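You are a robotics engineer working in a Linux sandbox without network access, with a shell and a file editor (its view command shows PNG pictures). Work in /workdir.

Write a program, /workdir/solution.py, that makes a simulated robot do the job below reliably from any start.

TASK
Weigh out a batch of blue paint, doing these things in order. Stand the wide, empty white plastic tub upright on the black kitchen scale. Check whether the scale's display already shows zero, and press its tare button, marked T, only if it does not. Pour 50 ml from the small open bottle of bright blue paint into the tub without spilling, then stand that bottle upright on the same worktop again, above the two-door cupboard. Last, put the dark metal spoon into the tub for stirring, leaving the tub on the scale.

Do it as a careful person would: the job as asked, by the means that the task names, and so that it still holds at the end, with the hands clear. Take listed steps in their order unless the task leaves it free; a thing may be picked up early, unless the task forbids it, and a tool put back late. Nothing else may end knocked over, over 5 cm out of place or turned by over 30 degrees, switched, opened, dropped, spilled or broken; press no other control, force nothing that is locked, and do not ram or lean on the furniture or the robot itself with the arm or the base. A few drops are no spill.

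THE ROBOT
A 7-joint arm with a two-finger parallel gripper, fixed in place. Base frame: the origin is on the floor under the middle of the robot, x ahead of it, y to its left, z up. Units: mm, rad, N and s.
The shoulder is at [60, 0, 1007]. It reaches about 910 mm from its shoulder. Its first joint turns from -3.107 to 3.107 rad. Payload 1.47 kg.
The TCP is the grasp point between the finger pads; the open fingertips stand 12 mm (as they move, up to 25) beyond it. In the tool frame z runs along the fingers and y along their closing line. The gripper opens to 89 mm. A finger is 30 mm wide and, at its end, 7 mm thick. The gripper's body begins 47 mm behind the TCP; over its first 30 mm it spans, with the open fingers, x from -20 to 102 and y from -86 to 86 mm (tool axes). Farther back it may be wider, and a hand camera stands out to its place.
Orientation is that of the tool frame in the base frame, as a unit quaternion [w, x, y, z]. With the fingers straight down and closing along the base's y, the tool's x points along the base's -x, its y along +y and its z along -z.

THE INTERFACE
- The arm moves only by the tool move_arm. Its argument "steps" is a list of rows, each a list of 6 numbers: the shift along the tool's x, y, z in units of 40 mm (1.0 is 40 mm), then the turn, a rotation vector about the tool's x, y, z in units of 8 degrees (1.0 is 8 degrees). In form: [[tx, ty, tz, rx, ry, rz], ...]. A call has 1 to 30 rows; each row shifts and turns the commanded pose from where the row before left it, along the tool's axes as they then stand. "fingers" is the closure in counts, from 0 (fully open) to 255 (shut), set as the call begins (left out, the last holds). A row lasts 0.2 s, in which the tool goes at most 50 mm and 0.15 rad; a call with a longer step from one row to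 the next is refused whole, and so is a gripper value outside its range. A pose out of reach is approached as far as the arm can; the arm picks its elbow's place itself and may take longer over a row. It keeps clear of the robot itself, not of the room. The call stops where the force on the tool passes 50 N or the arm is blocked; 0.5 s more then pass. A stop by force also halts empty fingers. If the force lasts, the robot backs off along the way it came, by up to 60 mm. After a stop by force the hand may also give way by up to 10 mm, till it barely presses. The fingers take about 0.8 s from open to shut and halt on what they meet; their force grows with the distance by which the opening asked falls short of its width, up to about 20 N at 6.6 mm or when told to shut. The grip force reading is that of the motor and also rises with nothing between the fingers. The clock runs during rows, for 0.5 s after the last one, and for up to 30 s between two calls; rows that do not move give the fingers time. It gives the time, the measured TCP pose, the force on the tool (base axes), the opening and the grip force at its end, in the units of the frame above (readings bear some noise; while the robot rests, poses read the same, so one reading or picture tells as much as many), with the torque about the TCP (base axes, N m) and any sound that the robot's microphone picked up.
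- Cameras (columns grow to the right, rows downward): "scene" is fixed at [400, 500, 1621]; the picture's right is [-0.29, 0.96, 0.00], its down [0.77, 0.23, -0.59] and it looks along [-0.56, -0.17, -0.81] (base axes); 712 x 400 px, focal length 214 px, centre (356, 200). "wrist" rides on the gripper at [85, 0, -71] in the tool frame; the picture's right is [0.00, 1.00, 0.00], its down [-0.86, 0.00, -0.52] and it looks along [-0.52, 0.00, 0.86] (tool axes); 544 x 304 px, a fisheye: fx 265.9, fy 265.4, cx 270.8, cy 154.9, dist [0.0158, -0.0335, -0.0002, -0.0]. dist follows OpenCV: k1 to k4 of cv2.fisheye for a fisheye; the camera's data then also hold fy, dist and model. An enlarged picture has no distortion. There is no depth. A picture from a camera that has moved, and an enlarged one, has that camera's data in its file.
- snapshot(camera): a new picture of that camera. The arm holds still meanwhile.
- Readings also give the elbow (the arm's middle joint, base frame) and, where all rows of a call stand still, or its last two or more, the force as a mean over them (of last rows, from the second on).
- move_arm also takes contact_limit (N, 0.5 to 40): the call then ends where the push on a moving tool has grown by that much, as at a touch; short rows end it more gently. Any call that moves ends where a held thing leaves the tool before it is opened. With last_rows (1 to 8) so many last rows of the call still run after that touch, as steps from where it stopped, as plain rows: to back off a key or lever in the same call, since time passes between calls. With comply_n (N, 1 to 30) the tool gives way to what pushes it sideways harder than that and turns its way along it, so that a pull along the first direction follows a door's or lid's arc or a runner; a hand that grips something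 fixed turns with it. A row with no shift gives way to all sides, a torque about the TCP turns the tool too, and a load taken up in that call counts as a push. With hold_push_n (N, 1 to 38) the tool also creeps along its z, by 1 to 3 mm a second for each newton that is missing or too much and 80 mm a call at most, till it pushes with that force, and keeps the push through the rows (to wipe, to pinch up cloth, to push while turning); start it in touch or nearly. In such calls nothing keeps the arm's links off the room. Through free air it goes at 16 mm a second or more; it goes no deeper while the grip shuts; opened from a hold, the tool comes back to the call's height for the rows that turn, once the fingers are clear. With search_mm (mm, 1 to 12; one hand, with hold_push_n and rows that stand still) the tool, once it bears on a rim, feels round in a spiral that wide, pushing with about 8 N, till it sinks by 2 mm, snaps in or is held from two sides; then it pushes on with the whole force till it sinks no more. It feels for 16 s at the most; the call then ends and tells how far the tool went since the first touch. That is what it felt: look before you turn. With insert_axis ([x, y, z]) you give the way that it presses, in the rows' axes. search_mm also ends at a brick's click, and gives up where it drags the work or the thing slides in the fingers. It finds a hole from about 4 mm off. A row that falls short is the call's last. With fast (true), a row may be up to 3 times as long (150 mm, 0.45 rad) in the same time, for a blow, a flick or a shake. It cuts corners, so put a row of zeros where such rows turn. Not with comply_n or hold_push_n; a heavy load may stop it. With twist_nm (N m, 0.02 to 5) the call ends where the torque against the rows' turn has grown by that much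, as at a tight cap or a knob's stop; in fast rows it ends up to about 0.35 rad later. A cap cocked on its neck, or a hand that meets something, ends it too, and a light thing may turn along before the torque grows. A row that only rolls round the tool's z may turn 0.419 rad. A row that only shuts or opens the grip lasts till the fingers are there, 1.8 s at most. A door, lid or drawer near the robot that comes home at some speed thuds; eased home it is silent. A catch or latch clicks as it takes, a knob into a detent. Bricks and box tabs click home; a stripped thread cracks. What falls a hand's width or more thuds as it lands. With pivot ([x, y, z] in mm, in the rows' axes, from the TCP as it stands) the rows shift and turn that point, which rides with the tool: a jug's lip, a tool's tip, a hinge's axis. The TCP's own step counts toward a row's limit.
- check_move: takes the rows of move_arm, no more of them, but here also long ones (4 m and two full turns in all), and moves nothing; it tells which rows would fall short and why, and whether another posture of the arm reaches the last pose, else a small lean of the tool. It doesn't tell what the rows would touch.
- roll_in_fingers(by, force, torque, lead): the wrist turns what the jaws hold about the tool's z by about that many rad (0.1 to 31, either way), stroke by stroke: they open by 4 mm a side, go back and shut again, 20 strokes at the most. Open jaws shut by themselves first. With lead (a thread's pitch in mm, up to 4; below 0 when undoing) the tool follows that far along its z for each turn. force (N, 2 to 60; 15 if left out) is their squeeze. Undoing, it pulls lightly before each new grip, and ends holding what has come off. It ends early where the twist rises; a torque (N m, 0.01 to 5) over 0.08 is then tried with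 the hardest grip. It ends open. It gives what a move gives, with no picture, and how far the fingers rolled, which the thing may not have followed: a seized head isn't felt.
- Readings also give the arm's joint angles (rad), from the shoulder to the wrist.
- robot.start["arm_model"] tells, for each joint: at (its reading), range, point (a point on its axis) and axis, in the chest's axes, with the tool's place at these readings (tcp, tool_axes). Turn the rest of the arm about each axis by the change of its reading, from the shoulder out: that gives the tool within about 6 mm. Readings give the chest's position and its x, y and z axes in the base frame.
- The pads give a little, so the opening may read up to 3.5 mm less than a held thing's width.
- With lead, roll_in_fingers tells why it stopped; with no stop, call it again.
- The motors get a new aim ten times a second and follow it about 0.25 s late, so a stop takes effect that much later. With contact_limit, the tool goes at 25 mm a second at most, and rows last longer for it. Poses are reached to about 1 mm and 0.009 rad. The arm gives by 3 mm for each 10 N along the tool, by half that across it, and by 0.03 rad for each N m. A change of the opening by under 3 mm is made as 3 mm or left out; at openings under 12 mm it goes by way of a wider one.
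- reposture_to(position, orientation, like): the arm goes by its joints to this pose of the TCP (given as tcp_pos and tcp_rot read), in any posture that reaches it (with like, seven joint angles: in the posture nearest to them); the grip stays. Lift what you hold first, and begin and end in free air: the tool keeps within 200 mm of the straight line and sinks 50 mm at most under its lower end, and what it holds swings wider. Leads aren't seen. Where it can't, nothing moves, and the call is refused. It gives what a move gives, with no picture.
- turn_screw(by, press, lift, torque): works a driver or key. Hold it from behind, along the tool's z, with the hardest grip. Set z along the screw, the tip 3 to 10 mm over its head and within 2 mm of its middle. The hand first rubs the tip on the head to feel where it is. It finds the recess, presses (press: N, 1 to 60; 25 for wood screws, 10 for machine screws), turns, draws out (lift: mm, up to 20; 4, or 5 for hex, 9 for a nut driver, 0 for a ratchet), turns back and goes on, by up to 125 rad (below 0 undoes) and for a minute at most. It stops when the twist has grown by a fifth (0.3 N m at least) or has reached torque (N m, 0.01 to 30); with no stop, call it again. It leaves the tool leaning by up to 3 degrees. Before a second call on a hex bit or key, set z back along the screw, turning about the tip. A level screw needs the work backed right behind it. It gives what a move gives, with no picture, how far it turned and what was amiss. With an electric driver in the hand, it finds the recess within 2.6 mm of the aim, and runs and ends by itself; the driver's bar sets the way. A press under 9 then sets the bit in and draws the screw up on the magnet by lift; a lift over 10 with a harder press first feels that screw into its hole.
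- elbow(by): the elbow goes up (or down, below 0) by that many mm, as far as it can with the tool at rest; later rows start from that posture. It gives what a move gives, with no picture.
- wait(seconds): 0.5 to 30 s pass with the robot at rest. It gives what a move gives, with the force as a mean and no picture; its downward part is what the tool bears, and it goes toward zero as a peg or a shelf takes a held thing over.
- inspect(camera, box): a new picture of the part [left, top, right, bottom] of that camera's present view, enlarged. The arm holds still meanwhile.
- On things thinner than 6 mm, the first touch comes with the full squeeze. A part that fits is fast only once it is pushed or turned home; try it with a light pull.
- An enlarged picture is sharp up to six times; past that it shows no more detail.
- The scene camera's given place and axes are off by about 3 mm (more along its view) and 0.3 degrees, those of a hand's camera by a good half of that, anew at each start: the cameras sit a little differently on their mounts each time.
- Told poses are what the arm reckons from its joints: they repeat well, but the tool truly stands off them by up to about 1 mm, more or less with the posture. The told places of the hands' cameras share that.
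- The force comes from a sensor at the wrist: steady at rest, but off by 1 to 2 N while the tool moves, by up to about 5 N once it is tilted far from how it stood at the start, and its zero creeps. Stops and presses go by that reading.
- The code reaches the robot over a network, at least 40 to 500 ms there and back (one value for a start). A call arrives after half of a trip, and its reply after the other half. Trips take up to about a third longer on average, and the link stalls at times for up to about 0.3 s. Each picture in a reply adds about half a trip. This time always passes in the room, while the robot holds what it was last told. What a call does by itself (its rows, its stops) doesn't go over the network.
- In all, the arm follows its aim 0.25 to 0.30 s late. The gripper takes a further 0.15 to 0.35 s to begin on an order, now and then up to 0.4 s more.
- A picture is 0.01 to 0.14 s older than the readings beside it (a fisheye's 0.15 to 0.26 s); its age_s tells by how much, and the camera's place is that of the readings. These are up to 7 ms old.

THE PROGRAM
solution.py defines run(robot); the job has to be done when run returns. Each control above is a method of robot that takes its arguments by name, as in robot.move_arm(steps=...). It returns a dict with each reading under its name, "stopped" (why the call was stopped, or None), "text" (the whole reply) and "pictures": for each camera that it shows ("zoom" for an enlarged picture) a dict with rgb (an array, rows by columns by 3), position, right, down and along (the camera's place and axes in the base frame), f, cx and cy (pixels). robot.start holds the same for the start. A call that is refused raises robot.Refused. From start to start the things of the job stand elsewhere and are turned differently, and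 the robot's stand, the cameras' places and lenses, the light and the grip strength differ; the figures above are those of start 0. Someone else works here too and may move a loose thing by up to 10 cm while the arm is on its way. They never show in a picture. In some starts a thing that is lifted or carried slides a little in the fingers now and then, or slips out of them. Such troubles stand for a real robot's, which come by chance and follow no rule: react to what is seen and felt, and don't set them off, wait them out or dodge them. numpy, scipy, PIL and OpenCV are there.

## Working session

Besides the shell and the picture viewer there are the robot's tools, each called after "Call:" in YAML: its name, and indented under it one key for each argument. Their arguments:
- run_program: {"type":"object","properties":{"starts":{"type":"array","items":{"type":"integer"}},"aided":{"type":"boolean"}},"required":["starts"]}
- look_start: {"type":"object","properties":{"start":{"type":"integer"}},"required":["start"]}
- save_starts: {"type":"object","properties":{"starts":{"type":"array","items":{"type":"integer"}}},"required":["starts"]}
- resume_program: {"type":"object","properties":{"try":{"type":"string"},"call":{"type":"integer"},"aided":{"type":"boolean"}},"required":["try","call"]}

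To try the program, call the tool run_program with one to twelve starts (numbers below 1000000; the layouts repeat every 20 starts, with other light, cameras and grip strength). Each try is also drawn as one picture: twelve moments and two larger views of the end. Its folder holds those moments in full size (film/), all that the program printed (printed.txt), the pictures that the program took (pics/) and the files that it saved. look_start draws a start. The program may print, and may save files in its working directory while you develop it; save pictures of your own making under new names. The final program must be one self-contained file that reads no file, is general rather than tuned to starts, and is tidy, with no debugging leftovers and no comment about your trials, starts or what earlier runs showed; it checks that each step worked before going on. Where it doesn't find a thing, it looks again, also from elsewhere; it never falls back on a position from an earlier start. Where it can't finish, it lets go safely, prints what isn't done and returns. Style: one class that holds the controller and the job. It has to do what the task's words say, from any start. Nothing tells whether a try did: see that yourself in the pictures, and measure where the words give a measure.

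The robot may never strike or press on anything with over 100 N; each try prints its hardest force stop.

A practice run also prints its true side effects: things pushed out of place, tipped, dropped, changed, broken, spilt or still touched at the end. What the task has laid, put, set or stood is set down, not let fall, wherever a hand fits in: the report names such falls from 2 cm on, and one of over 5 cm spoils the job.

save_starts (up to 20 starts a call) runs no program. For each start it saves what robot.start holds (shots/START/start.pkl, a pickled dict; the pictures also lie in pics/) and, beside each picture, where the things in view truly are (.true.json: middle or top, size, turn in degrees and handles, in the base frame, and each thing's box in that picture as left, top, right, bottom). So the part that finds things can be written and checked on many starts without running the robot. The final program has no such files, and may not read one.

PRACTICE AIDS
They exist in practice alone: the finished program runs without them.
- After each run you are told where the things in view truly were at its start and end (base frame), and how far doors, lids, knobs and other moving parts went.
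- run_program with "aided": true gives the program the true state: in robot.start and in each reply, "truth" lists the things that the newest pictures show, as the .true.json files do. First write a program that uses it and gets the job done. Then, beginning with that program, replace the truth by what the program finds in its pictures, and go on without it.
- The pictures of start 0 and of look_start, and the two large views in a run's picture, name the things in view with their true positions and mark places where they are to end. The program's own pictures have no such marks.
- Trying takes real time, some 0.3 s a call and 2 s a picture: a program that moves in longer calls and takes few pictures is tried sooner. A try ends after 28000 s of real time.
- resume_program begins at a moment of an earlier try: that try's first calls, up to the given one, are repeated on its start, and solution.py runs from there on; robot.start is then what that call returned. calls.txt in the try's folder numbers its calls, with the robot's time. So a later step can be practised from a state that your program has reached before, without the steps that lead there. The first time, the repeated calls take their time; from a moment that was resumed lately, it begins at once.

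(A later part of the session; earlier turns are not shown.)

Call:
run_program:
  starts: [300,301,302,304,305,306,307,309,310,311,312,316]

```text
start 300: the program ran to its end; ended at 404 s after 295 calls; force stops 0; side effects: none; picture: runs/029_start300/film.png
truly, at the start (base frame, mm): rinse tub middle [296.0, 346.0, 930.0], turned -66.0 degrees; kitchen scale pan top [213.0, 619.0, 888.0], turned -45.0 degrees; kitchen scale tare button middle [178.0, 506.0, 889.0], slid to -0.0 (shut 0.0, open 2.0); cyan paint bottle middle [366.0, 462.0, 930.0], turned -11.0 degrees; paint cupboard worktop top [480.0, 380.0, 870.0], turned -45.0 degrees; old spoon middle [548.0, 85.0, 873.0], turned -106.0 degrees
truly, at the end (base frame, mm): rinse tub middle [213.0, 622.0, 948.0], turned -66.0 degrees; kitchen scale pan top [213.0, 619.0, 888.0], turned -45.0 degrees; kitchen scale tare button middle [178.0, 506.0, 889.0], slid to -0.0 (shut 0.0, open 2.0); cyan paint bottle middle [367.0, 464.0, 930.0], turned -10.0 degrees; paint cupboard worktop top [480.0, 380.0, 870.0], turned -45.0 degrees; old spoon middle [209.0, 655.0, 957.0], turned 98.0 degrees; kitchen scale middle [200.0, 606.0, 879.0], turned -45.0 degrees; mixing cup middle [-7.0, 672.0, 917.0], turned 45.0 degrees
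truly, parts that move: kitchen scale tare button slides from 0 (shut) to 2 (open) mm: -0 at the start, -0 to 1.6 on the way, -0 at the end
Done: the tub holds 54 g of paint (49 ml) and the spoon.

start 301: the program ran to its end; ended at 397 s after 251 calls; force stops 0; side effects: none; picture: runs/029_start301/film.png
truly, at the start (base frame, mm): rinse tub middle [202.0, 395.0, 930.0], turned 38.0 degrees; kitchen scale pan top [287.0, 615.0, 888.0], turned -45.0 degrees; kitchen scale tare button middle [253.0, 503.0, 889.0], slid to -0.0 (shut 0.0, open 2.0); cyan paint bottle middle [475.0, 102.0, 930.0], turned 103.0 degrees; paint cupboard worktop top [480.0, 450.0, 870.0], turned -45.0 degrees; old spoon middle [647.0, 108.0, 873.0], turned -83.0 degrees
truly, at the end (base frame, mm): rinse tub middle [288.0, 614.0, 948.0], turned 35.0 degrees; kitchen scale pan top [287.0, 615.0, 888.0], turned -45.0 degrees; kitchen scale tare button middle [253.0, 503.0, 889.0], slid to -0.0 (shut 0.0, open 2.0); cyan paint bottle middle [476.0, 102.0, 930.0], turned 99.0 degrees; paint cupboard worktop top [480.0, 450.0, 870.0], turned -45.0 degrees; old spoon middle [314.0, 630.0, 956.0], turned 29.0 degrees; kitchen scale middle [274.0, 602.0, 879.0], turned -45.0 degrees
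truly, parts that move: kitchen scale tare button slides from 0 (shut) to 2 (open) mm: -0 at the start, -0 to 1.7 on the way, -0 at the end
Done: the tub holds 55 g of paint (50 ml) and the spoon.

start 302: the program ran to its end; ended at 420 s after 250 calls; force stops 0; side effects: none; picture: runs/029_start302/film.png
truly, at the start (base frame, mm): rinse tub middle [194.0, 416.0, 930.0], turned 46.0 degrees; kitchen scale pan top [260.0, 643.0, 888.0], turned -45.0 degrees; kitchen scale tare button middle [225.0, 530.0, 889.0], slid to -0.0 (shut 0.0, open 2.0); cyan paint bottle middle [404.0, 566.0, 930.0], turned -94.0 degrees; paint cupboard worktop top [480.0, 450.0, 870.0], turned -45.0 degrees; old spoon middle [437.0, 194.0, 873.0], turned 44.0 degrees
truly, at the end (base frame, mm): rinse tub middle [261.0, 642.0, 948.0], turned 47.0 degrees; kitchen scale pan top [260.0, 643.0, 888.0], turned -45.0 degrees; kitchen scale tare button middle [225.0, 530.0, 889.0], slid to -0.0 (shut 0.0, open 2.0); cyan paint bottle middle [403.0, 570.0, 930.0], turned -94.0 degrees; paint cupboard worktop top [480.0, 450.0, 870.0], turned -45.0 degrees; old spoon middle [271.0, 657.0, 950.0], turned 59.0 degrees
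truly, parts that move: kitchen scale tare button slides from 0 (shut) to 2 (open) mm: -0 at the start, -0 to 1.6 on the way, -0 at the end; left paint cupboard door turns from 0 (shut) to 108 (open) degrees: 0 at the start, 0 to 0 on the way, 0 at the end; right paint cupboard door turns from 0 (shut) to 108 (open) degrees: 0 at the start, 0 to 0 on the way, 0 at the end
Done: the tub holds 55 g of paint (50 ml) and the spoon.

start 304: the program ran to its end; ended at 440 s after 259 calls; force stops 0; side effects: none; picture: runs/029_start304/film.png
truly, at the start (base frame, mm): rinse tub middle [513.0, 181.0, 930.0], turned 116.0 degrees; kitchen scale pan top [405.0, 356.0, 888.0], turned -45.0 degrees; kitchen scale tare button middle [370.0, 244.0, 889.0], slid to -0.0 (shut 0.0, open 2.0); cyan paint bottle middle [689.0, 66.0, 930.0], turned 34.0 degrees; paint cupboard worktop top [445.0, 344.0, 870.0], turned -45.0 degrees; old spoon middle [548.0, -70.0, 873.0], turned -68.0 degrees; kitchen scale middle [392.0, 344.0, 879.0], turned -45.0 degrees; white nozzle cap middle [689.0, 259.0, 1053.0], turned -45.0 degrees
truly, at the end (base frame, mm): rinse tub middle [406.0, 354.0, 948.0], turned 117.0 degrees; kitchen scale pan top [405.0, 356.0, 888.0], turned -45.0 degrees; kitchen scale tare button middle [370.0, 244.0, 889.0], slid to -0.0 (shut 0.0, open 2.0); cyan paint bottle middle [687.0, 68.0, 930.0], turned 34.0 degrees; paint cupboard worktop top [445.0, 344.0, 870.0], turned -45.0 degrees; old spoon middle [415.0, 372.0, 951.0], turned 60.0 degrees; kitchen scale middle [392.0, 344.0, 879.0], turned -45.0 degrees; white nozzle tip middle [689.0, 259.0, 1077.0], turned -45.0 degrees; white nozzle cap middle [689.0, 259.0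, 1053.0], turned -45.0 degrees
truly, parts that move: kitchen scale tare button slides from 0 (shut) to 2 (open) mm: -0 at the start, -0 to 1.7 on the way, -0 at the end; right paint cupboard door turns from 0 (shut) to 108 (open) degrees: 0 at the start, 0 to 0 on the way, 0 at the end
Done: the tub holds 56 g of paint (51 ml) and the spoon.

start 305: the program ran to its end; ended at 412 s after 287 calls; force stops 0; side effects: none; picture: runs/029_start305/film.png
truly, at the start (base frame, mm): rinse tub middle [442.0, 350.0, 930.0], turned -141.0 degrees; kitchen scale pan top [316.0, 515.0, 888.0], turned -45.0 degrees; kitchen scale tare button middle [282.0, 403.0, 889.0], slid to -0.0 (shut 0.0, open 2.0); cyan paint bottle middle [574.0, 264.0, 930.0], turned -32.0 degrees; paint cupboard worktop top [445.0, 415.0, 870.0], turned -45.0 degrees; old spoon middle [690.0, 132.0, 873.0], turned 25.0 degrees
truly, at the end (base frame, mm): rinse tub middle [325.0, 518.0, 948.0], turned -139.0 degrees; kitchen scale pan top [316.0, 515.0, 888.0], turned -45.0 degrees; kitchen scale tare button middle [282.0, 403.0, 889.0], slid to -0.0 (shut 0.0, open 2.0); cyan paint bottle middle [574.0, 266.0, 930.0], turned -32.0 degrees; paint cupboard worktop top [445.0, 415.0, 870.0], turned -45.0 degrees; old spoon middle [348.0, 518.0, 952.0], turned 0.0 degrees; kitchen scale middle [303.0, 503.0, 879.0], turned -45.0 degrees
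truly, parts that move: kitchen scale tare button slides from 0 (shut) to 2 (open) mm: -0 at the start, -0 to 1.6 on the way, -0 at the end
Done: the tub holds 55 g of paint (50 ml) and the spoon.

start 306: the program ran to its end; ended at 373 s after 254 calls; force stops 0; side effects: none; picture: runs/029_start306/film.png
truly, at the start (base frame, mm): rinse tub middle [309.0, 517.0, 930.0], turned 13.0 degrees; kitchen scale pan top [173.0, 659.0, 888.0], turned -45.0 degrees; kitchen scale tare button middle [138.0, 547.0, 889.0], slid to -0.0 (shut 0.0, open 2.0); cyan paint bottle middle [257.0, 312.0, 930.0], turned -67.0 degrees; paint cupboard worktop top [445.0, 415.0, 870.0], turned -45.0 degrees; old spoon middle [541.0, 191.0, 873.0], turned -24.0 degrees
truly, at the end (base frame, mm): rinse tub middle [168.0, 662.0, 948.0], turned 15.0 degrees; kitchen scale pan top [173.0, 659.0, 888.0], turned -45.0 degrees; kitchen scale tare button middle [138.0, 547.0, 889.0], slid to -0.0 (shut 0.0, open 2.0); cyan paint bottle middle [257.0, 314.0, 930.0], turned -67.0 degrees; paint cupboard worktop top [445.0, 415.0, 870.0], turned -45.0 degrees; old spoon middle [178.0, 678.0, 950.0], turned 61.0 degrees; kitchen scale middle [160.0, 646.0, 879.0], turned -45.0 degrees; white nozzle tip middle [457.0, 561.0, 1077.0], turned -45.0 degrees
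truly, parts that move: kitchen scale tare button slides from 0 (shut) to 2 (open) mm: -0 at the start, -0 to 1.5 on the way, -0 at the end
Done: the tub holds 55 g of paint (50 ml) and the spoon.

start 307: the program ran to its end; ended at 371 s after 251 calls; force stops 0; side effects: none; picture: runs/029_start307/film.png
truly, at the start (base frame, mm): rinse tub middle [450.0, -115.0, 930.0], turned -102.0 degrees; kitchen scale pan top [538.0, 66.0, 888.0], turned -90.0 degrees; kitchen scale tare button middle [434.0, 11.0, 889.0], slid to -0.0 (shut 0.0, open 2.0); cyan paint bottle middle [425.0, -387.0, 930.0], turned 4.0 degrees; paint cupboard worktop top [558.0, -21.0, 870.0], turned -90.0 degrees; old spoon middle [291.0, -318.0, 873.0], turned -92.0 degrees; kitchen scale middle [520.0, 66.0, 879.0], turned -90.0 degrees; white nozzle cap middle [670.0, -204.0, 1053.0], turned -90.0 degrees; white squeeze bottle middle [670.0, -204.0, 955.0], turned -90.0 degrees
truly, at the end (base frame, mm): rinse tub middle [537.0, 63.0, 948.0], turned -104.0 degrees; kitchen scale pan top [538.0, 66.0, 888.0], turned -90.0 degrees; kitchen scale tare button middle [434.0, 11.0, 889.0], slid to -0.0 (shut 0.0, open 2.0); cyan paint bottle middle [426.0, -386.0, 930.0], turned 9.0 degrees; old spoon middle [543.0, 42.0, 952.0], turned -76.0 degrees; kitchen scale middle [520.0, 66.0, 879.0], turned -90.0 degrees; white nozzle tip middle [670.0, -204.0, 1077.0], turned -90.0 degrees; white nozzle cap middle [670.0, -204.0, 1053.0], turned -90.0 degrees
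truly, parts that move: kitchen scale tare button slides from 0 (shut) to 2 (open) mm: -0 at the start, -0 to 1.6 on the way, -0 at the end; right paint cupboard door turns from 0 (shut) to 108 (open) degrees: 0 at the start, 0 to 0 on the way, 0 at the end
Done: the tub holds 55 g of paint (50 ml) and the spoon.

start 309: the program ran to its end; ended at 340 s after 251 calls; force stops 0; side effects: none; picture: runs/029_start309/film.png
truly, at the start (base frame, mm): rinse tub middle [257.0, 369.0, 930.0], turned -123.0 degrees; kitchen scale pan top [217.0, 571.0, 888.0], turned -45.0 degrees; kitchen scale tare button middle [183.0, 458.0, 889.0], slid to -0.0 (shut 0.0, open 2.0); cyan paint bottle middle [363.0, 504.0, 930.0], turned -54.0 degrees; paint cupboard worktop top [445.0, 486.0, 870.0], turned -45.0 degrees; old spoon middle [495.0, 246.0, 873.0], turned -117.0 degrees; white nozzle cap middle [501.0, 473.0, 1053.0], turned -45.0 degrees; white squeeze bottle middle [501.0, 473.0, 955.0], turned -45.0 degrees
truly, at the end (base frame, mm): rinse tub middle [216.0, 571.0, 948.0], turned -122.0 degrees; kitchen scale pan top [217.0, 571.0, 888.0], turned -45.0 degrees; kitchen scale tare button middle [183.0, 458.0, 889.0], slid to -0.0 (shut 0.0, open 2.0); cyan paint bottle middle [364.0, 504.0, 930.0], turned -55.0 degrees; paint cupboard worktop top [445.0, 486.0, 870.0], turned -45.0 degrees; old spoon middle [232.0, 576.0, 950.0], turned 14.0 degrees; kitchen scale middle [204.0, 558.0, 879.0], turned -45.0 degrees; white nozzle tip middle [501.0, 473.0, 1077.0], turned -45.0 degrees; white nozzle cap middle [501.0, 473.0, 1053.0], turned -45.0 degrees
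truly, parts that move: kitchen scale tare button slides from 0 (shut) to 2 (open) mm: -0 at the start, -0 to 1.6 on the way, -0 at the end; left paint cupboard door turns from 0 (shut) to 108 (open) degrees: 0 at the start, 0 to 0 on the way, 0 at the end
Done: the tub holds 55 g of paint (50 ml) and the spoon.

start 310: the program ran to its end; ended at 774 s after 608 calls; force stops 0; side effects: bottle cyan tipped; spilled 88 ml or g; bottle cyan was dropped, not set down; something was spilt; picture: runs/029_start310/film.png
truly, at the start (base frame, mm): rinse tub middle [316.0, 450.0, 930.0], turned -40.0 degrees; kitchen scale pan top [215.0, 687.0, 888.0], turned -45.0 degrees; kitchen scale tare button middle [180.0, 575.0, 889.0], slid to -0.0 (shut 0.0, open 2.0); cyan paint bottle middle [498.0, 221.0, 930.0], turned -159.0 degrees; paint cupboard worktop top [480.0, 450.0, 870.0], turned -45.0 degrees; old spoon middle [192.0, 358.0, 873.0], turned -38.0 degrees
truly, at the end (base frame, mm): rinse tub middle [214.0, 693.0, 948.0], turned -34.0 degrees; kitchen scale pan top [215.0, 687.0, 888.0], turned -45.0 degrees; kitchen scale tare button middle [180.0, 575.0, 889.0], slid to -0.0 (shut 0.0, open 2.0); cyan paint bottle middle [560.0, 321.0, 894.0], turned 131.0 degrees; paint cupboard worktop top [480.0, 450.0, 870.0], turned -45.0 degrees; old spoon middle [192.0, 358.0, 873.0], turned -38.0 degrees
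truly, parts that move: kitchen scale tare button slides from 0 (shut) to 2 (open) mm: -0 at the start, -0 to 1.6 on the way, -0 at the end
Trouble: the tub is not on the pan
Trouble: the arm was stopped: stopped in row 8: the held thing left the tool; the commanded pose is now the measured one
Trouble: the bottle is nowhere to be seen
Trouble: the bottle is nowhere to be seen
Trouble: the bottle is nowhere to be seen
Trouble: the bottle is nowhere to be seen
Trouble: the bottle is nowhere to be seen
Trouble: the bottle is nowhere to be seen
Not done: pour the paint and stand the bottle back
Not done: put the spoon into the tub

start 311: the program ran to its end; ended at 365 s after 255 calls; force stops 0; side effects: none; picture: runs/029_start311/film.png
truly, at the start (base frame, mm): rinse tub middle [337.0, 517.0, 930.0], turned 10.0 degrees; kitchen scale pan top [220.0, 682.0, 888.0], turned -45.0 degrees; kitchen scale tare button middle [185.0, 570.0, 889.0], slid to -0.0 (shut 0.0, open 2.0); cyan paint bottle middle [409.0, 372.0, 930.0], turned 153.0 degrees; paint cupboard worktop top [445.0, 486.0, 870.0], turned -45.0 degrees; old spoon middle [509.0, 263.0, 873.0], turned -87.0 degrees
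truly, at the end (base frame, mm): rinse tub middle [218.0, 691.0, 948.0], turned 12.0 degrees; kitchen scale pan top [220.0, 682.0, 888.0], turned -45.0 degrees; kitchen scale tare button middle [185.0, 570.0, 889.0], slid to -0.0 (shut 0.0, open 2.0); cyan paint bottle middle [409.0, 371.0, 930.0], turned 152.0 degrees; paint cupboard worktop top [445.0, 486.0, 870.0], turned -45.0 degrees; old spoon middle [225.0, 711.0, 952.0], turned 77.0 degrees
truly, parts that move: kitchen scale tare button slides from 0 (shut) to 2 (open) mm: -0 at the start, -0 to 2 on the way, -0 at the end
Done: the tub holds 54 g of paint (49 ml) and the spoon.

start 312: the program ran to its end; ended at 374 s after 291 calls; force stops 0; side effects: none; picture: runs/029_start312/film.png
truly, at the start (base frame, mm): rinse tub middle [412.0, -203.0, 930.0], turned -122.0 degrees; kitchen scale pan top [538.0, 17.0, 888.0], turned -90.0 degrees; kitchen scale tare button middle [434.0, -38.0, 889.0], slid to -0.0 (shut 0.0, open 2.0); cyan paint bottle middle [665.0, -178.0, 930.0], turned 17.0 degrees; paint cupboard worktop top [558.0, -21.0, 870.0], turned -90.0 degrees; old spoon middle [397.0, -409.0, 872.0], turned -118.0 degrees; white nozzle cap middle [670.0, -253.0, 1053.0], turned -90.0 degrees
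truly, at the end (base frame, mm): rinse tub middle [537.0, 17.0, 948.0], turned -125.0 degrees; kitchen scale pan top [538.0, 17.0, 888.0], turned -90.0 degrees; kitchen scale tare button middle [434.0, -38.0, 889.0], slid to -0.0 (shut 0.0, open 2.0); cyan paint bottle middle [664.0, -178.0, 930.0], turned 18.0 degrees; paint cupboard worktop top [558.0, -21.0, 870.0], turned -90.0 degrees; old spoon middle [530.0, -1.0, 951.0], turned -103.0 degrees; kitchen scale middle [520.0, 17.0, 879.0], turned -90.0 degrees; white nozzle tip middle [670.0, -253.0, 1077.0], turned -90.0 degrees; white nozzle cap middle [670.0, -253.0, 1053.0], turned -90.0 degrees
truly, parts that move: kitchen scale tare button slides from 0 (shut) to 2 (open) mm: -0 at the start, -0 to 1.6 on the way, -0 at the end
Done: the tub holds 55 g of paint (50 ml) and the spoon.

start 316: the program ran to its end; ended at 420 s after 262 calls; force stops 0; side effects: none; picture: runs/029_start316/film.png
truly, at the start (base frame, mm): rinse tub middle [389.0, 178.0, 930.0], turned 28.0 degrees; kitchen scale pan top [309.0, 522.0, 888.0], turned -45.0 degrees; kitchen scale tare button middle [274.0, 410.0, 889.0], slid to -0.0 (shut 0.0, open 2.0); cyan paint bottle middle [642.0, 129.0, 930.0], turned 10.0 degrees; paint cupboard worktop top [445.0, 415.0, 870.0], turned -45.0 degrees; old spoon middle [487.0, 318.0, 873.0], turned 132.0 degrees; kitchen scale middle [296.0, 510.0, 879.0], turned -45.0 degrees
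truly, at the end (base frame, mm): rinse tub middle [310.0, 521.0, 948.0], turned 26.0 degrees; kitchen scale pan top [309.0, 522.0, 888.0], turned -45.0 degrees; kitchen scale tare button middle [274.0, 410.0, 889.0], slid to -0.0 (shut 0.0, open 2.0); cyan paint bottle middle [642.0, 128.0, 930.0], turned 10.0 degrees; paint cupboard worktop top [445.0, 415.0, 870.0], turned -45.0 degrees; old spoon middle [299.0, 538.0, 951.0], turned 120.0 degrees; kitchen scale middle [296.0, 510.0, 879.0], turned -45.0 degrees
truly, parts that move: kitchen scale tare button slides from 0 (shut) to 2 (open) mm: -0 at the start, -0 to 1.6 on the way, -0 at the end
Done: the tub holds 55 g of paint (50 ml) and the spoon.
```

View /workdir/runs/029_start310/film.png

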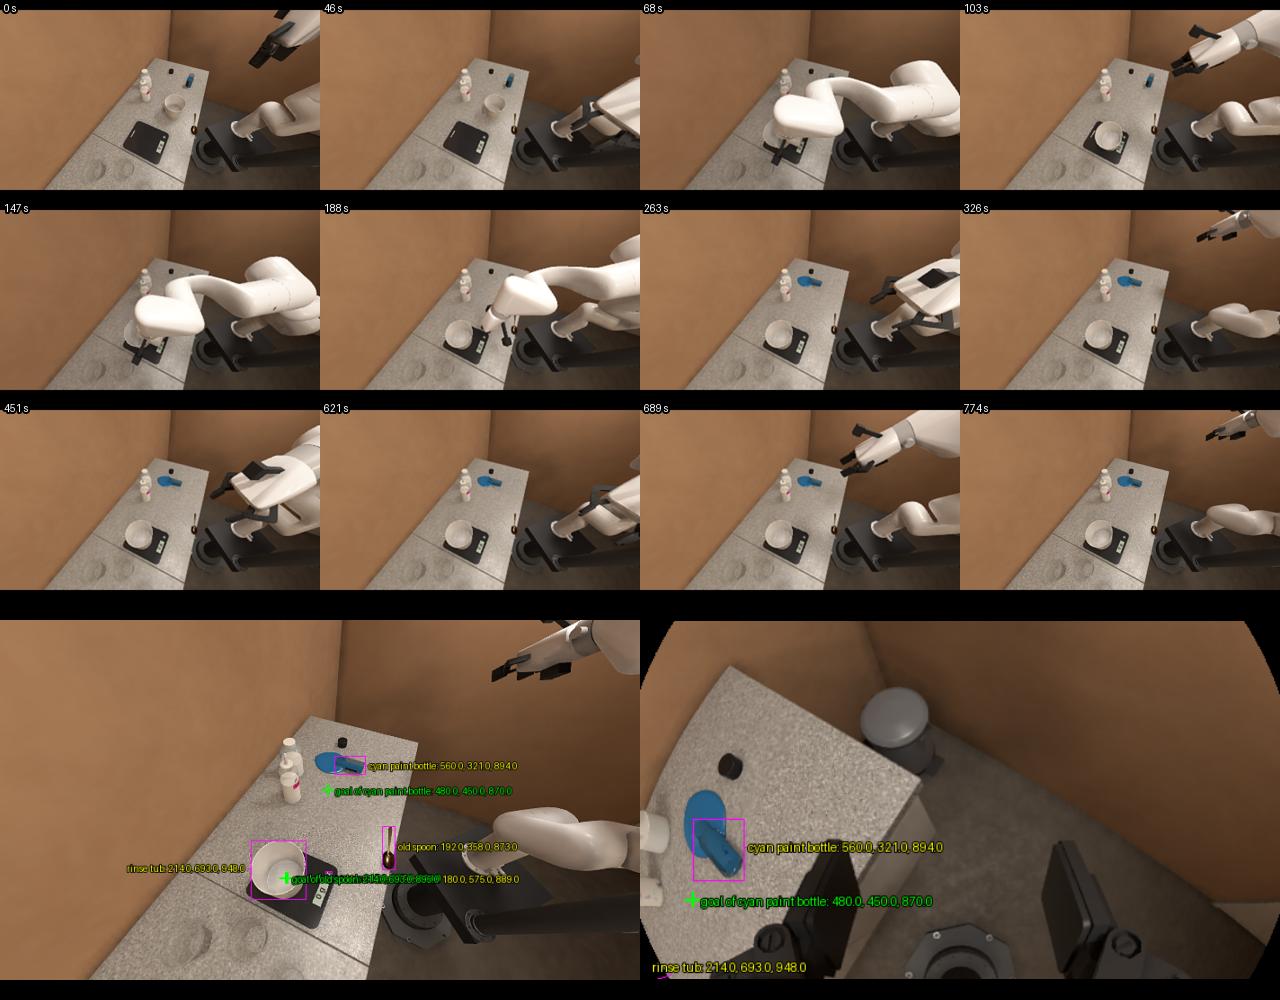

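```bash
cd /workdir && cp solution.py job_029.py && cat runs/029_start310/printed.txt && cut -c1-220 runs/029_start310/calls.txt | sed -n 1,200p
```

```text
Trouble: the tub is not on the pan
Trouble: the arm was stopped: stopped in row 8: the held thing left the tool; the commanded pose is now the measured one
Trouble: the bottle is nowhere to be seen
Trouble: the bottle is nowhere to be seen
Trouble: the bottle is nowhere to be seen
Trouble: the bottle is nowhere to be seen
Trouble: the bottle is nowhere to be seen
Trouble: the bottle is nowhere to be seen
Not done: pour the paint and stand the bottle back
Not done: put the spoon into the tub
1 3.0 s reposture_to
2 4.2 s wait
3 4.4 s snapshot
4 5.5 s reposture_to
5 6.7 s wait
6 6.8 s snapshot
7 8.0 s reposture_to
8 9.2 s wait
9 9.4 s snapshot
10 11.1 s reposture_to
11 12.3 s wait
12 12.5 s snapshot
13 13.8 s reposture_to
14 15.0 s wait
15 15.2 s snapshot
16 24.3 s reposture_to
17 25.5 s wait
18 25.6 s snapshot
19 26.8 s reposture_to
20 28.0 s wait
21 28.2 s snapshot
22 29.4 s reposture_to
23 30.5 s wait
24 30.7 s snapshot
25 33.2 s reposture_to
26 34.4 s wait
27 34.6 s snapshot
28 45.9 s move_arm
29 46.2 s check_move
30 49.6 s move_arm
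31 50.8 s wait
32 51.0 s snapshot
33 52.7 s move_arm
34 53.9 s wait
35 54.1 s snapshot
36 57.5 s move_arm
37 60.2 s move_arm
38 62.6 s move_arm
39 63.0 s check_move
40 66.9 s move_arm
41 68.0 s wait
42 68.2 s snapshot
43 69.8 s move_arm
44 71.7 s move_arm
45 74.0 s move_arm
46 76.5 s move_arm
47 79.1 s move_arm
48 80.2 s wait
49 80.4 s snapshot
50 80.9 s check_move
51 85.5 s move_arm
52 86.8 s wait
53 87.0 s snapshot
54 88.0 s check_move
55 90.7 s move_arm
56 91.8 s wait
57 92.0 s snapshot
58 93.8 s wait
59 94.1 s check_move
60 97.6 s move_arm
61 99.5 s reposture_to
62 100.7 s reposture_to
63 102.0 s wait
64 102.2 s snapshot
65 103.3 s reposture_to
66 104.5 s wait
67 104.6 s snapshot
68 105.8 s reposture_to
69 107.0 s wait
70 107.2 s snapshot
71 108.3 s reposture_to
72 109.5 s wait
73 109.7 s snapshot
74 110.8 s reposture_to
75 112.0 s wait
76 112.3 s snapshot
77 113.5 s reposture_to
78 114.7 s wait
79 114.8 s snapshot
80 117.0 s reposture_to
81 118.1 s wait
82 118.3 s snapshot
83 119.5 s reposture_to
84 120.7 s wait
85 120.8 s snapshot
86 122.0 s reposture_to
87 123.2 s wait
88 123.3 s snapshot
89 128.6 s check_move
90 131.9 s move_arm
91 133.1 s wait
92 133.2 s snapshot
93 135.0 s move_arm
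94 136.2 s wait
95 136.3 s snapshot
96 139.7 s move_arm
97 142.2 s move_arm
98 144.3 s move_arm
99 144.6 s check_move
100 146.1 s move_arm
101 147.3 s wait
102 147.5 s snapshot
103 149.1 s move_arm
104 151.0 s move_arm
105 153.5 s move_arm
106 156.0 s move_arm
107 158.5 s move_arm
108 159.6 s wait
109 159.8 s snapshot
110 160.3 s check_move
111 165.0 s move_arm
112 166.2 s wait
113 166.4 s snapshot
114 167.2 s inspect
115 169.0 s wait
116 169.1 s inspect
117 171.8 s move_arm
118 172.1 s check_move
119 178.0 s move_arm
120 179.2 s wait
121 179.4 s snapshot
122 182.4 s move_arm
123 185.6 s move_arm
124 188.3 s move_arm
125 188.6 s check_move
126 191.7 s move_arm
127 192.9 s wait
128 193.1 s snapshot
129 193.9 s inspect
130 195.7 s wait
131 195.9 s inspect
132 196.3 s check_move
133 197.6 s move_arm
134 198.8 s wait
135 198.9 s snapshot
136 199.8 s inspect
137 201.6 s wait
138 201.8 s inspect
139 202.2 s check_move
140 205.3 s move_arm
141 207.6 s reposture_to
142 210.3 s move_arm
143 211.8 s check_move
144 218.3 s move_arm
145 219.5 s wait
146 219.7 s snapshot
147 221.9 s move_arm
148 223.2 s wait
149 223.3 s snapshot
150 225.0 s move_arm
151 226.1 s wait
152 226.3 s snapshot
153 228.9 s move_arm
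154 231.4 s move_arm
155 233.7 s move_arm
156 234.3 s check_move
157 236.4 s move_arm
158 237.5 s wait
159 240.3 s move_arm
160 242.6 s move_arm
161 242.8 s check_move
162 249.3 s move_arm
163 250.4 s reposture_to
164 251.8 s reposture_to
165 253.0 s wait
166 253.1 s snapshot
167 254.3 s reposture_to
168 255.6 s wait
169 255.8 s snapshot
170 257.1 s reposture_to
171 258.4 s wait
172 258.6 s snapshot
173 260.1 s reposture_to
174 261.3 s wait
175 261.5 s snapshot
176 262.8 s reposture_to
177 264.0 s wait
178 264.2 s snapshot
179 265.4 s reposture_to
180 266.6 s wait
181 266.8 s snapshot
182 271.6 s check_move
183 274.9 s move_arm
184 276.0 s wait
185 276.3 s snapshot
186 277.2 s inspect
187 279.1 s wait
188 279.2 s inspect
189 279.6 s check_move
190 282.7 s move_arm
191 283.6 s reposture_to
192 284.9 s reposture_to
193 286.0 s wait
194 286.2 s snapshot
195 287.4 s reposture_to
196 288.6 s wait
197 288.7 s snapshot
198 289.9 s reposture_to
199 291.1 s wait
200 291.3 s snapshot
```

```bash
cd /workdir && cat src/d_job.py | head -330
```

```text
    # ------------------------------------------------------------------ picking up and setting down

    def is_as_noted(self, name, place, yaw):
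        return np.linalg.norm(self.things[name][0] - place) < 16 and abs(wrap(self.things[name][1] - yaw)) < 8 * DEG

    def stays_put(self, name):
        """Looks at a thing again, and tells whether it is where it was thought.

        A single look may refine the thing's place, but is not trusted to give it a new one.
        """
        noted = self.things[name]
        if self.find(name, [self.look()], noted[0], 120) and self.is_as_noted(name, *noted):
            return True
        self.things[name] = noted
        return False

    def close_in(self, name, lookout, p, R, halts):
        """Draws up to a grip, and tells whether the thing stayed put meanwhile.

        What is in doubt at a halt is checked from the lookout.
        """
        noted = self.things[name]
        for back in halts:
            self.follow(p - R[:, 2] * back, R, speed=12)
            if not self.stays_put(name):
                self.follow(*lookout, speed=12)
                if not self.stays_put(name):
                    return False
                self.follow(p - R[:, 2] * back, R, speed=12)
            self.things[name] = noted
        return True

    def reach_for(self, name, plan, opening, halts):
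        """Brings the open hand up to a thing, and gives the pose to grip it at.

        It looks again from close by and at halts on the way in. Where the thing is not
        seen in its place, the hand rises and it is looked for anew from above.
        plan() gives a ranking and the batches of the poses to look from and to grip at.
        """
        if name not in self.things:
            self.survey([name])
        if abs(self.opening - opening) > 4:
            self.set_fingers(opening)
        for _ in range(4):
            place, yaw = self.things[name]
            ranking, lookout, grip = plan()
            choice = self.go_to_best(ranking, lookout)
            if self.stays_put(name):
                about = turn(UP, self.things[name][1] - yaw)
                p, R = self.things[name][0] + about @ (grip[0][choice] - place), about @ grip[1][choice]
                if self.close_in(name, self.aim, p, R, halts):
                    return p, R
            self.shift(UP * 60 - self.R[:, 2] * 20, speed=14)
            self.survey([name])
            if self.is_as_noted(name, place, yaw):
                self.shunned.append(self.aim)
        raise RuntimeError(f"the {name} does not stay where it was seen")

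    def take(self, name, points, widths, opening, axes=None):
        """Shuts the fingers on a thing, which from then on rides with the tool."""
        self.set_fingers(0)
        place, _ = self.things[name]
        if not widths[0] < self.opening < widths[1]:
            self.set_fingers(opening)
            raise RuntimeError(f"the fingers did not shut on the {name}")
        del self.things[name]
        self.load = {"name": name, "points": (points - self.p) @ self.R, "foot": (place - self.p) @ self.R,
                     "axes": axes, "widths": widths, "opening": opening, "home": (self.p, self.R)}

    def check_grip(self):
        if not self.load["widths"][0] < self.opening < self.load["widths"][1]:
            raise RuntimeError(f"the {self.load['name']} has slipped in the fingers")

    def holds(self):
        return self.load is not None and self.opening > 1.5

    def set_down(self, p, back):
        """Lowers what is held until it stands, with the tool near a place, lets go and draws back.

        A touch that comes early, as when the thing has slid in the fingers, has to be felt twice.
        """
        self.follow([p[0], p[1], self.p[2]], self.R, speed=5)
        while self.holds():
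            height = self.p[2] - p[2]
            if height < 11 or not self.touch(-UP * (height - 8), 4, speed=5):
                if not self.touch(-UP * (self.p[2] - p[2] + 12), 3):
                    raise RuntimeError(f"the {self.load['name']} met nothing to stand on")
            if self.p[2] - p[2] < 6 or height - (self.p[2] - p[2]) < 3:
                break
        load, self.load = self.load, None
        place = self.p + self.R @ load["foot"]
        place[2] += p[2] - self.p[2]
        self.set_fingers(load["opening"])
        self.shift(-self.R[:, 2] * back, speed=14)
        self.things[load["name"]] = (place, bearing(self.R @ load["axes"][:, 0]) if load["name"] == "spoon" else 0.0)

    def put_back(self):
        """Stands what is held where it was taken from."""
        p, R = self.load["home"]
        self.go(p + UP * 50, R, margin=20, speed=20, spin=0.08)
        self.set_down(p, back=90)

    def set_down_nearer(self, yaws):
        """Sets what is held on a free spot, at one of some yaws from the arm, so that a better grip can be had."""
        azimuth, reach, yaw = combinations(self.azimuth_of(self.p) + np.arange(-40, 41, 8) * DEG, [420, 470, 520], yaws)
        place = self.shoulder + unit(azimuth) * reach[:, None] + UP * (WORKTOP_Z - self.shoulder[2])
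        R = turn(UP, azimuth + yaw) @ self.load["axes"].T
        p = place - R @ self.load["foot"]
        cost = 0.2 * np.linalg.norm(p - self.p, axis=1)
        cost[self.on_map(self.clutter["inset"], place) <= 95] = np.inf
        for other, _ in self.things.values():
            cost[np.linalg.norm(place - other, axis=1) < 140] = np.inf
        above = (p + UP * 25, R)
        ranking = self.rank([above, (p, R)], cost, self.moving_points(), ["worktop"], least=25)
        self.set_down(p[self.go_to_best(ranking, above, speed=18, spin=0.08)], back=80)

    # ------------------------------------------------------------------ the tub

    @staticmethod
    def rim_pinch(place, side, flip):
        """The tool with its fingers astride the tub's leaning wall, on one side of the rim."""
        lean = turn(unit(side + np.pi / 2), 6 * DEG)
        return (place + unit(side) * (TUB_RIM - 3) + UP * (TUB_HEIGHT - 12),
                lean @ tool_axes(side + flip * np.pi / 2, np.pi / 2))

    def plan_tub_grip(self):
        side, flip = combinations(np.arange(0, 360, 15) * DEG, [-1, 1])
        p, R = self.rim_pinch(self.things["tub"][0], side, flip)
        lookout = (p - R[..., 2] * 75, R)
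        cost = 15 * np.abs(wrap(side - self.things["scale"][1] + np.pi / 2))
        return self.rank([lookout, (p, R)], cost, self.hand_points(RIM_OPENING), ["tub"]), lookout, (p, R)

    def tub_is_on_pan(self):
        return ("tub" in self.things and "scale" in self.things
                and np.linalg.norm(self.things["tub"][0] - self.things["scale"][0]) < 18)

    def check_tub(self):
        """Makes sure that the tub has not been moved, if enough of its rim shows past what the hand holds."""
        view, (place, _) = self.look(), self.things["tub"]
        rim = self.rings(place, np.eye(3), [(TUB_RIM, TUB_HEIGHT)], 48)
        if self.sample(view, view["free"], rim[None]).mean() > 0.3:
            score, seen_at, _ = self.find_tub([view], place, 15, place[2], share=0.3)
            if score < SURE["tub"] or np.linalg.norm(seen_at - place) > 20:
                raise RuntimeError("the tub is no longer seen where it was")

    def stand_tub_on_scale(self):
        if self.tub_is_on_pan():
            return
        self.follow(*self.reach_for("tub", self.plan_tub_grip, RIM_OPENING, [42]), speed=5, contact_limit=5)
        place = self.things["tub"][0]
        self.take("tub", self.tub_points(place), (1.5, 14), RIM_OPENING)
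        upright, side = self.R, bearing(self.p - place)
        self.shift(UP * (self.things["scale"][0][2] + 24 - place[2]), speed=8)
        self.check_grip()
        for _ in range(4):
            pan, yaw = self.things["scale"]
            off = np.arange(-180, 180, 15) * DEG
            R = turn(UP, yaw - np.pi / 2 + off - side) @ upright
            p = pan - R @ self.load["foot"]
            above = (p + UP * 24, R)
            ranking = self.rank([above, (p, R)], 40 * off ** 2, self.moving_points(), ["scale"])
            choice = self.go_to_best(ranking, above, margin=18, speed=22)
            self.check_grip()
            self.find("scale", [self.look()], pan, 120)
            if np.linalg.norm(self.things["scale"][0] - pan) < 12:
                break
        self.set_down(p[choice], back=75)
        if not (self.find("tub", [self.look()], pan, 60) and self.tub_is_on_pan()):
            raise RuntimeError("the tub is not seen standing on the pan")

    # ------------------------------------------------------------------ the scale

    def face_display(self, aside):
        """Moves the hand camera over the scale's display, or that far to its right, with the tub in view."""
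        heading, pitch, height = combinations(np.arange(-90, 91, 30) * DEG, np.array([33, 45, 60]) * DEG, [290, 330])
        R = tool_axes(self.things["scale"][1] + np.pi / 2 + heading, pitch)
        p = self.on_scale(np.add(DISPLAY_MIDDLE, (aside, -35))) + UP * height[:, None] - R @ self.lens_place
        rim = self.rings(self.things["tub"][0], np.eye(3), [(TUB_RIM, TUB_HEIGHT)])
        cost = 0.3 * height + 20 * np.abs(heading) + 200 * np.mean(self.view_margins(rim, p, R, self.opening) < 8, 1)
        cost[self.display_margin(p, R, self.opening) < 8] = np.inf
        self.go_to_best(self.rank([(p, R)], cost, self.moving_points(), least=20), (p, R))

    def weigh(self):
        """The grams on the display with the tub on the pan, read from one place after another."""
        for aside in (0, 80, -80):
            self.face_display(aside)
            views = [self.look()]
            if all(self.find(name, views, self.things[name][0], 110) for name in ("tub", "scale")):
                if not self.tub_is_on_pan():
                    raise RuntimeError("the tub is not on the pan")
                grams = self.steady_reading()
                if grams is not None:
                    return grams
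        raise RuntimeError("the tub and the display cannot both be made out")

    def steady_reading(self):
        """The grams on the display once they have stopped changing, or None if they cannot be read."""
        readings = [self.reading()]
        while len(readings) < 8 and (len(readings) < 2 or readings[-1] != readings[-2]):
            self.rest(1.0)
            readings.append(self.reading())
        return readings[-1]

    def reading(self):
        view = self.look_closely(self.on_scale(DISPLAY_MIDDLE), 48)
        return None if view is None else self.read_display(view)

    def press_tare(self):
        button = self.on_scale(BUTTON_MIDDLE) + UP * BUTTON_HEIGHT
        away, lean, flip = combinations(np.arange(-60, 61, 20) * DEG, [14 * DEG, 22 * DEG], [-1, 1])
        away = away + bearing(button - self.things["tub"][0])
        R = turn(unit(away + np.pi / 2), lean) @ tool_axes(away + flip * np.pi / 2, np.pi / 2)
        p = button - unit(away) * 5 - R[..., 2] * self.fingertip(0) + UP * 7 * np.sin(lean)[:, None]
        before = (p - R[..., 2] * 90 + UP * 10, R)
        self.set_fingers(0)
        choice = self.go_to_best(self.rank([before, (p, R)], 40 * lean, self.moving_points(), ["scale"]), before)
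        self.find("scale", [self.look()], self.things["scale"][0], 120)
        moved = self.on_scale(BUTTON_MIDDLE) + UP * BUTTON_HEIGHT - button
        if np.linalg.norm(moved) < 12:
            self.follow(p[choice] + moved + UP * 10, R[choice], speed=15)
            self.touch(-UP * 18, 6)
            self.follow([self.p + UP * 12, before[0][choice]], [self.R, R[choice]], speed=15)

    def zero_scale(self):
        if self.weigh() != 0:
            self.press_tare()
            if self.weigh() != 0:
                raise RuntimeError("the display does not show zero")

    # ------------------------------------------------------------------ the paint

    def pour_pose(self, load, way, tilt):
        """The tool with the bottle tilted, its lip over the tub and its side just clear of the rim.

        A way of pouring is the azimuth that the mouth tips toward, by how much that
        is to the left of the hand's own, and an extra height.
        """
        toward, sideways, extra = way
        axes = turn(unit(toward + np.pi / 2), tilt + np.zeros_like(toward)) @ turn(UP, toward - sideways)
        to_rim, bulge = TUB_RIM - LIP_SHORT, BOTTLE_BODY - BOTTLE_MOUTH
        sine, cosine = np.maximum(np.sin(tilt), 1e-3), np.maximum(np.cos(tilt), 0)
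        below = np.minimum((to_rim * cosine + bulge) / sine, BOTTLE_HEIGHT * cosine + bulge * sine + 8)
        lip = (self.things["tub"][0] - unit(toward) * LIP_SHORT
               + UP * np.asarray(TUB_HEIGHT + 15 + below + extra)[..., None])
        foot = lip - apply(axes, UP * BOTTLE_HEIGHT + unit(sideways) * BOTTLE_MOUTH)
        R = axes @ load["axes"].T
        return foot - R @ load["foot"], R

    def plan_pour(self, load, start=None):
        """Ranks the ways of pouring in which the hand camera sees the display and the hand stays dry: ranking, ways."""
        ways = combinations(np.arange(0, 360, 12) * DEG, np.arange(-75, 76, 15) * DEG, [0, 20])
        toward, sideways, extra = ways
        poses = [self.pour_pose(load, ways, tilt * DEG) for tilt in (0, 20, 40, 58, 74, 90)]
        margin = np.min([self.display_margin(p, R, 2 * BOTTLE_BODY, [load["points"]]) for p, R in poses[3:]], 0)
        p, R = poses[-1]
        lip = p + apply(R, load["foot"] + (UP * BOTTLE_HEIGHT + unit(sideways) * BOTTLE_MOUTH) @ load["axes"].T)
        stream = np.stack([lip + unit(toward) * ahead - UP * down for ahead, down in ((4, 4), (8, 20), (10, 40))], 1)
        dry = self.hand_gaps(p, R, 2 * BOTTLE_BODY, stream) > 16
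        cost = np.where((margin > 0) & dry, 600 / (margin.clip(0, 30) + 6) + extra + 15 * np.abs(sideways), np.inf)
        points = np.concatenate([self.hand_points(2 * BOTTLE_BODY), load["points"]])
        return self.rank(poses, cost, points, start=start, least=9), ways

    def plan_bottle_grip(self):
        """Ranks grips from the side, the camera underneath, those first that allow a good pour."""
        place = self.things["bottle"][0]
        heading, kind = combinations(np.arange(-110, 111, 10) * DEG, range(len(BOTTLE_GRIPS)))
        pitch, height, short = np.array(BOTTLE_GRIPS)[kind].T
        awkward, heading = 6 * heading ** 2 + 12 * kind ** 2, heading + self.azimuth_of(place)
        R = tool_axes(heading, pitch, np.pi)
        p = place + UP * height[:, None] - unit(heading) * short[:, None]
        lookout = (p - R[..., 2] * 90 + UP * 20, R)
        grips = self.rank([lookout, (p - R[..., 2] * 45, R), (p, R), (p + UP * 40, R)], awkward,
                          self.hand_points(BOTTLE_OPENING), ["bottle", "worktop"])
        pours, ranking = {}, []
        standing = self.things.pop("bottle")
        for cost, choice, first, last in grips:
            alike = (kind[choice], last[6] > 0)
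            if alike not in pours:
                load = {"foot": (place - p[choice]) @ R[choice], "axes": R[choice].T @ turn(UP, heading[choice]),
                        "points": (self.bottle_points(place) - p[choice]) @ R[choice]}
                pours[alike] = self.plan_pour(load, (p[choice] + UP * 40, R[choice], last))[0]
            ranking.append((cost + (pours[alike][0][0] if pours[alike] else 1000), choice, first, last))
        self.things["bottle"] = standing
        return sorted(ranking, key=lambda entry: entry[0]), lookout, (p, R)

    def take_bottle(self):
        self.go_to_station(self.azimuth_of(self.things["bottle"][0] if "bottle" in self.things else self.p))
        grip = self.reach_for("bottle", self.plan_bottle_grip, BOTTLE_OPENING, [58, 28])
        self.follow(*grip, speed=5, contact_limit=5)
        axes = self.R.T @ turn(UP, bearing(self.R[:, 2]))
        self.take("bottle", self.bottle_points(self.things["bottle"][0]), (43, 54), BOTTLE_OPENING, axes)
        self.shift(UP * 35, speed=8)
        self.check_grip()

    def tilt_path(self, tilt):
        steps = np.linspace(self.tilt, tilt, int(abs(tilt - self.tilt) / (5 * DEG)) + 2)[1:]
        return [np.array(part) for part in zip(*(self.pour_pose(self.load, self.way, step) for step in steps))]

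    def tilt_to(self, tilt, spin=0.07):
        """Tilts the bottle over the tub, about its lip."""
        path = self.tilt_path(tilt)
        self.tilt = max(self.tilt, tilt)
        self.follow(*path, speed=15, spin=spin)
        self.tilt = tilt

    def bring_bottle_to_tub(self):
        """Holds the bottle over the tub at the first tilt, in a way that lets the camera read the display."""
        for _ in range(4):
            ranking, ways = self.plan_pour(self.load)
            choice = self.go_to_best(ranking, self.pour_pose(self.load, ways, 0.0), speed=20, spin=0.08)
            self.way = [option[choice] for option in ways]
            self.check_grip()
            if self.feasible(*self.tilt_path(LAST_TILT - 6 * DEG)):
                self.tilt_to(15 * DEG)
                self.check_tub()
                self.tilt_to(FIRST_TILT)
                if self.steady_reading() is not None:
                    return
                self.tilt_to(0.0)
            self.shunned.append(self.aim)
        raise RuntimeError("the display cannot be read with the bottle over the tub")

    def interrupt_pour(self):
        """Tilts the bottle back, and gives the grams in the tub once the stream has stopped."""
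        for tilt in (self.tilt - 15 * DEG, FIRST_TILT, self.tilt - 9 * DEG):
            self.tilt_to(tilt, spin=0.1)
            self.rest(2.0)
            grams = self.steady_reading()
            if grams is not None:
```

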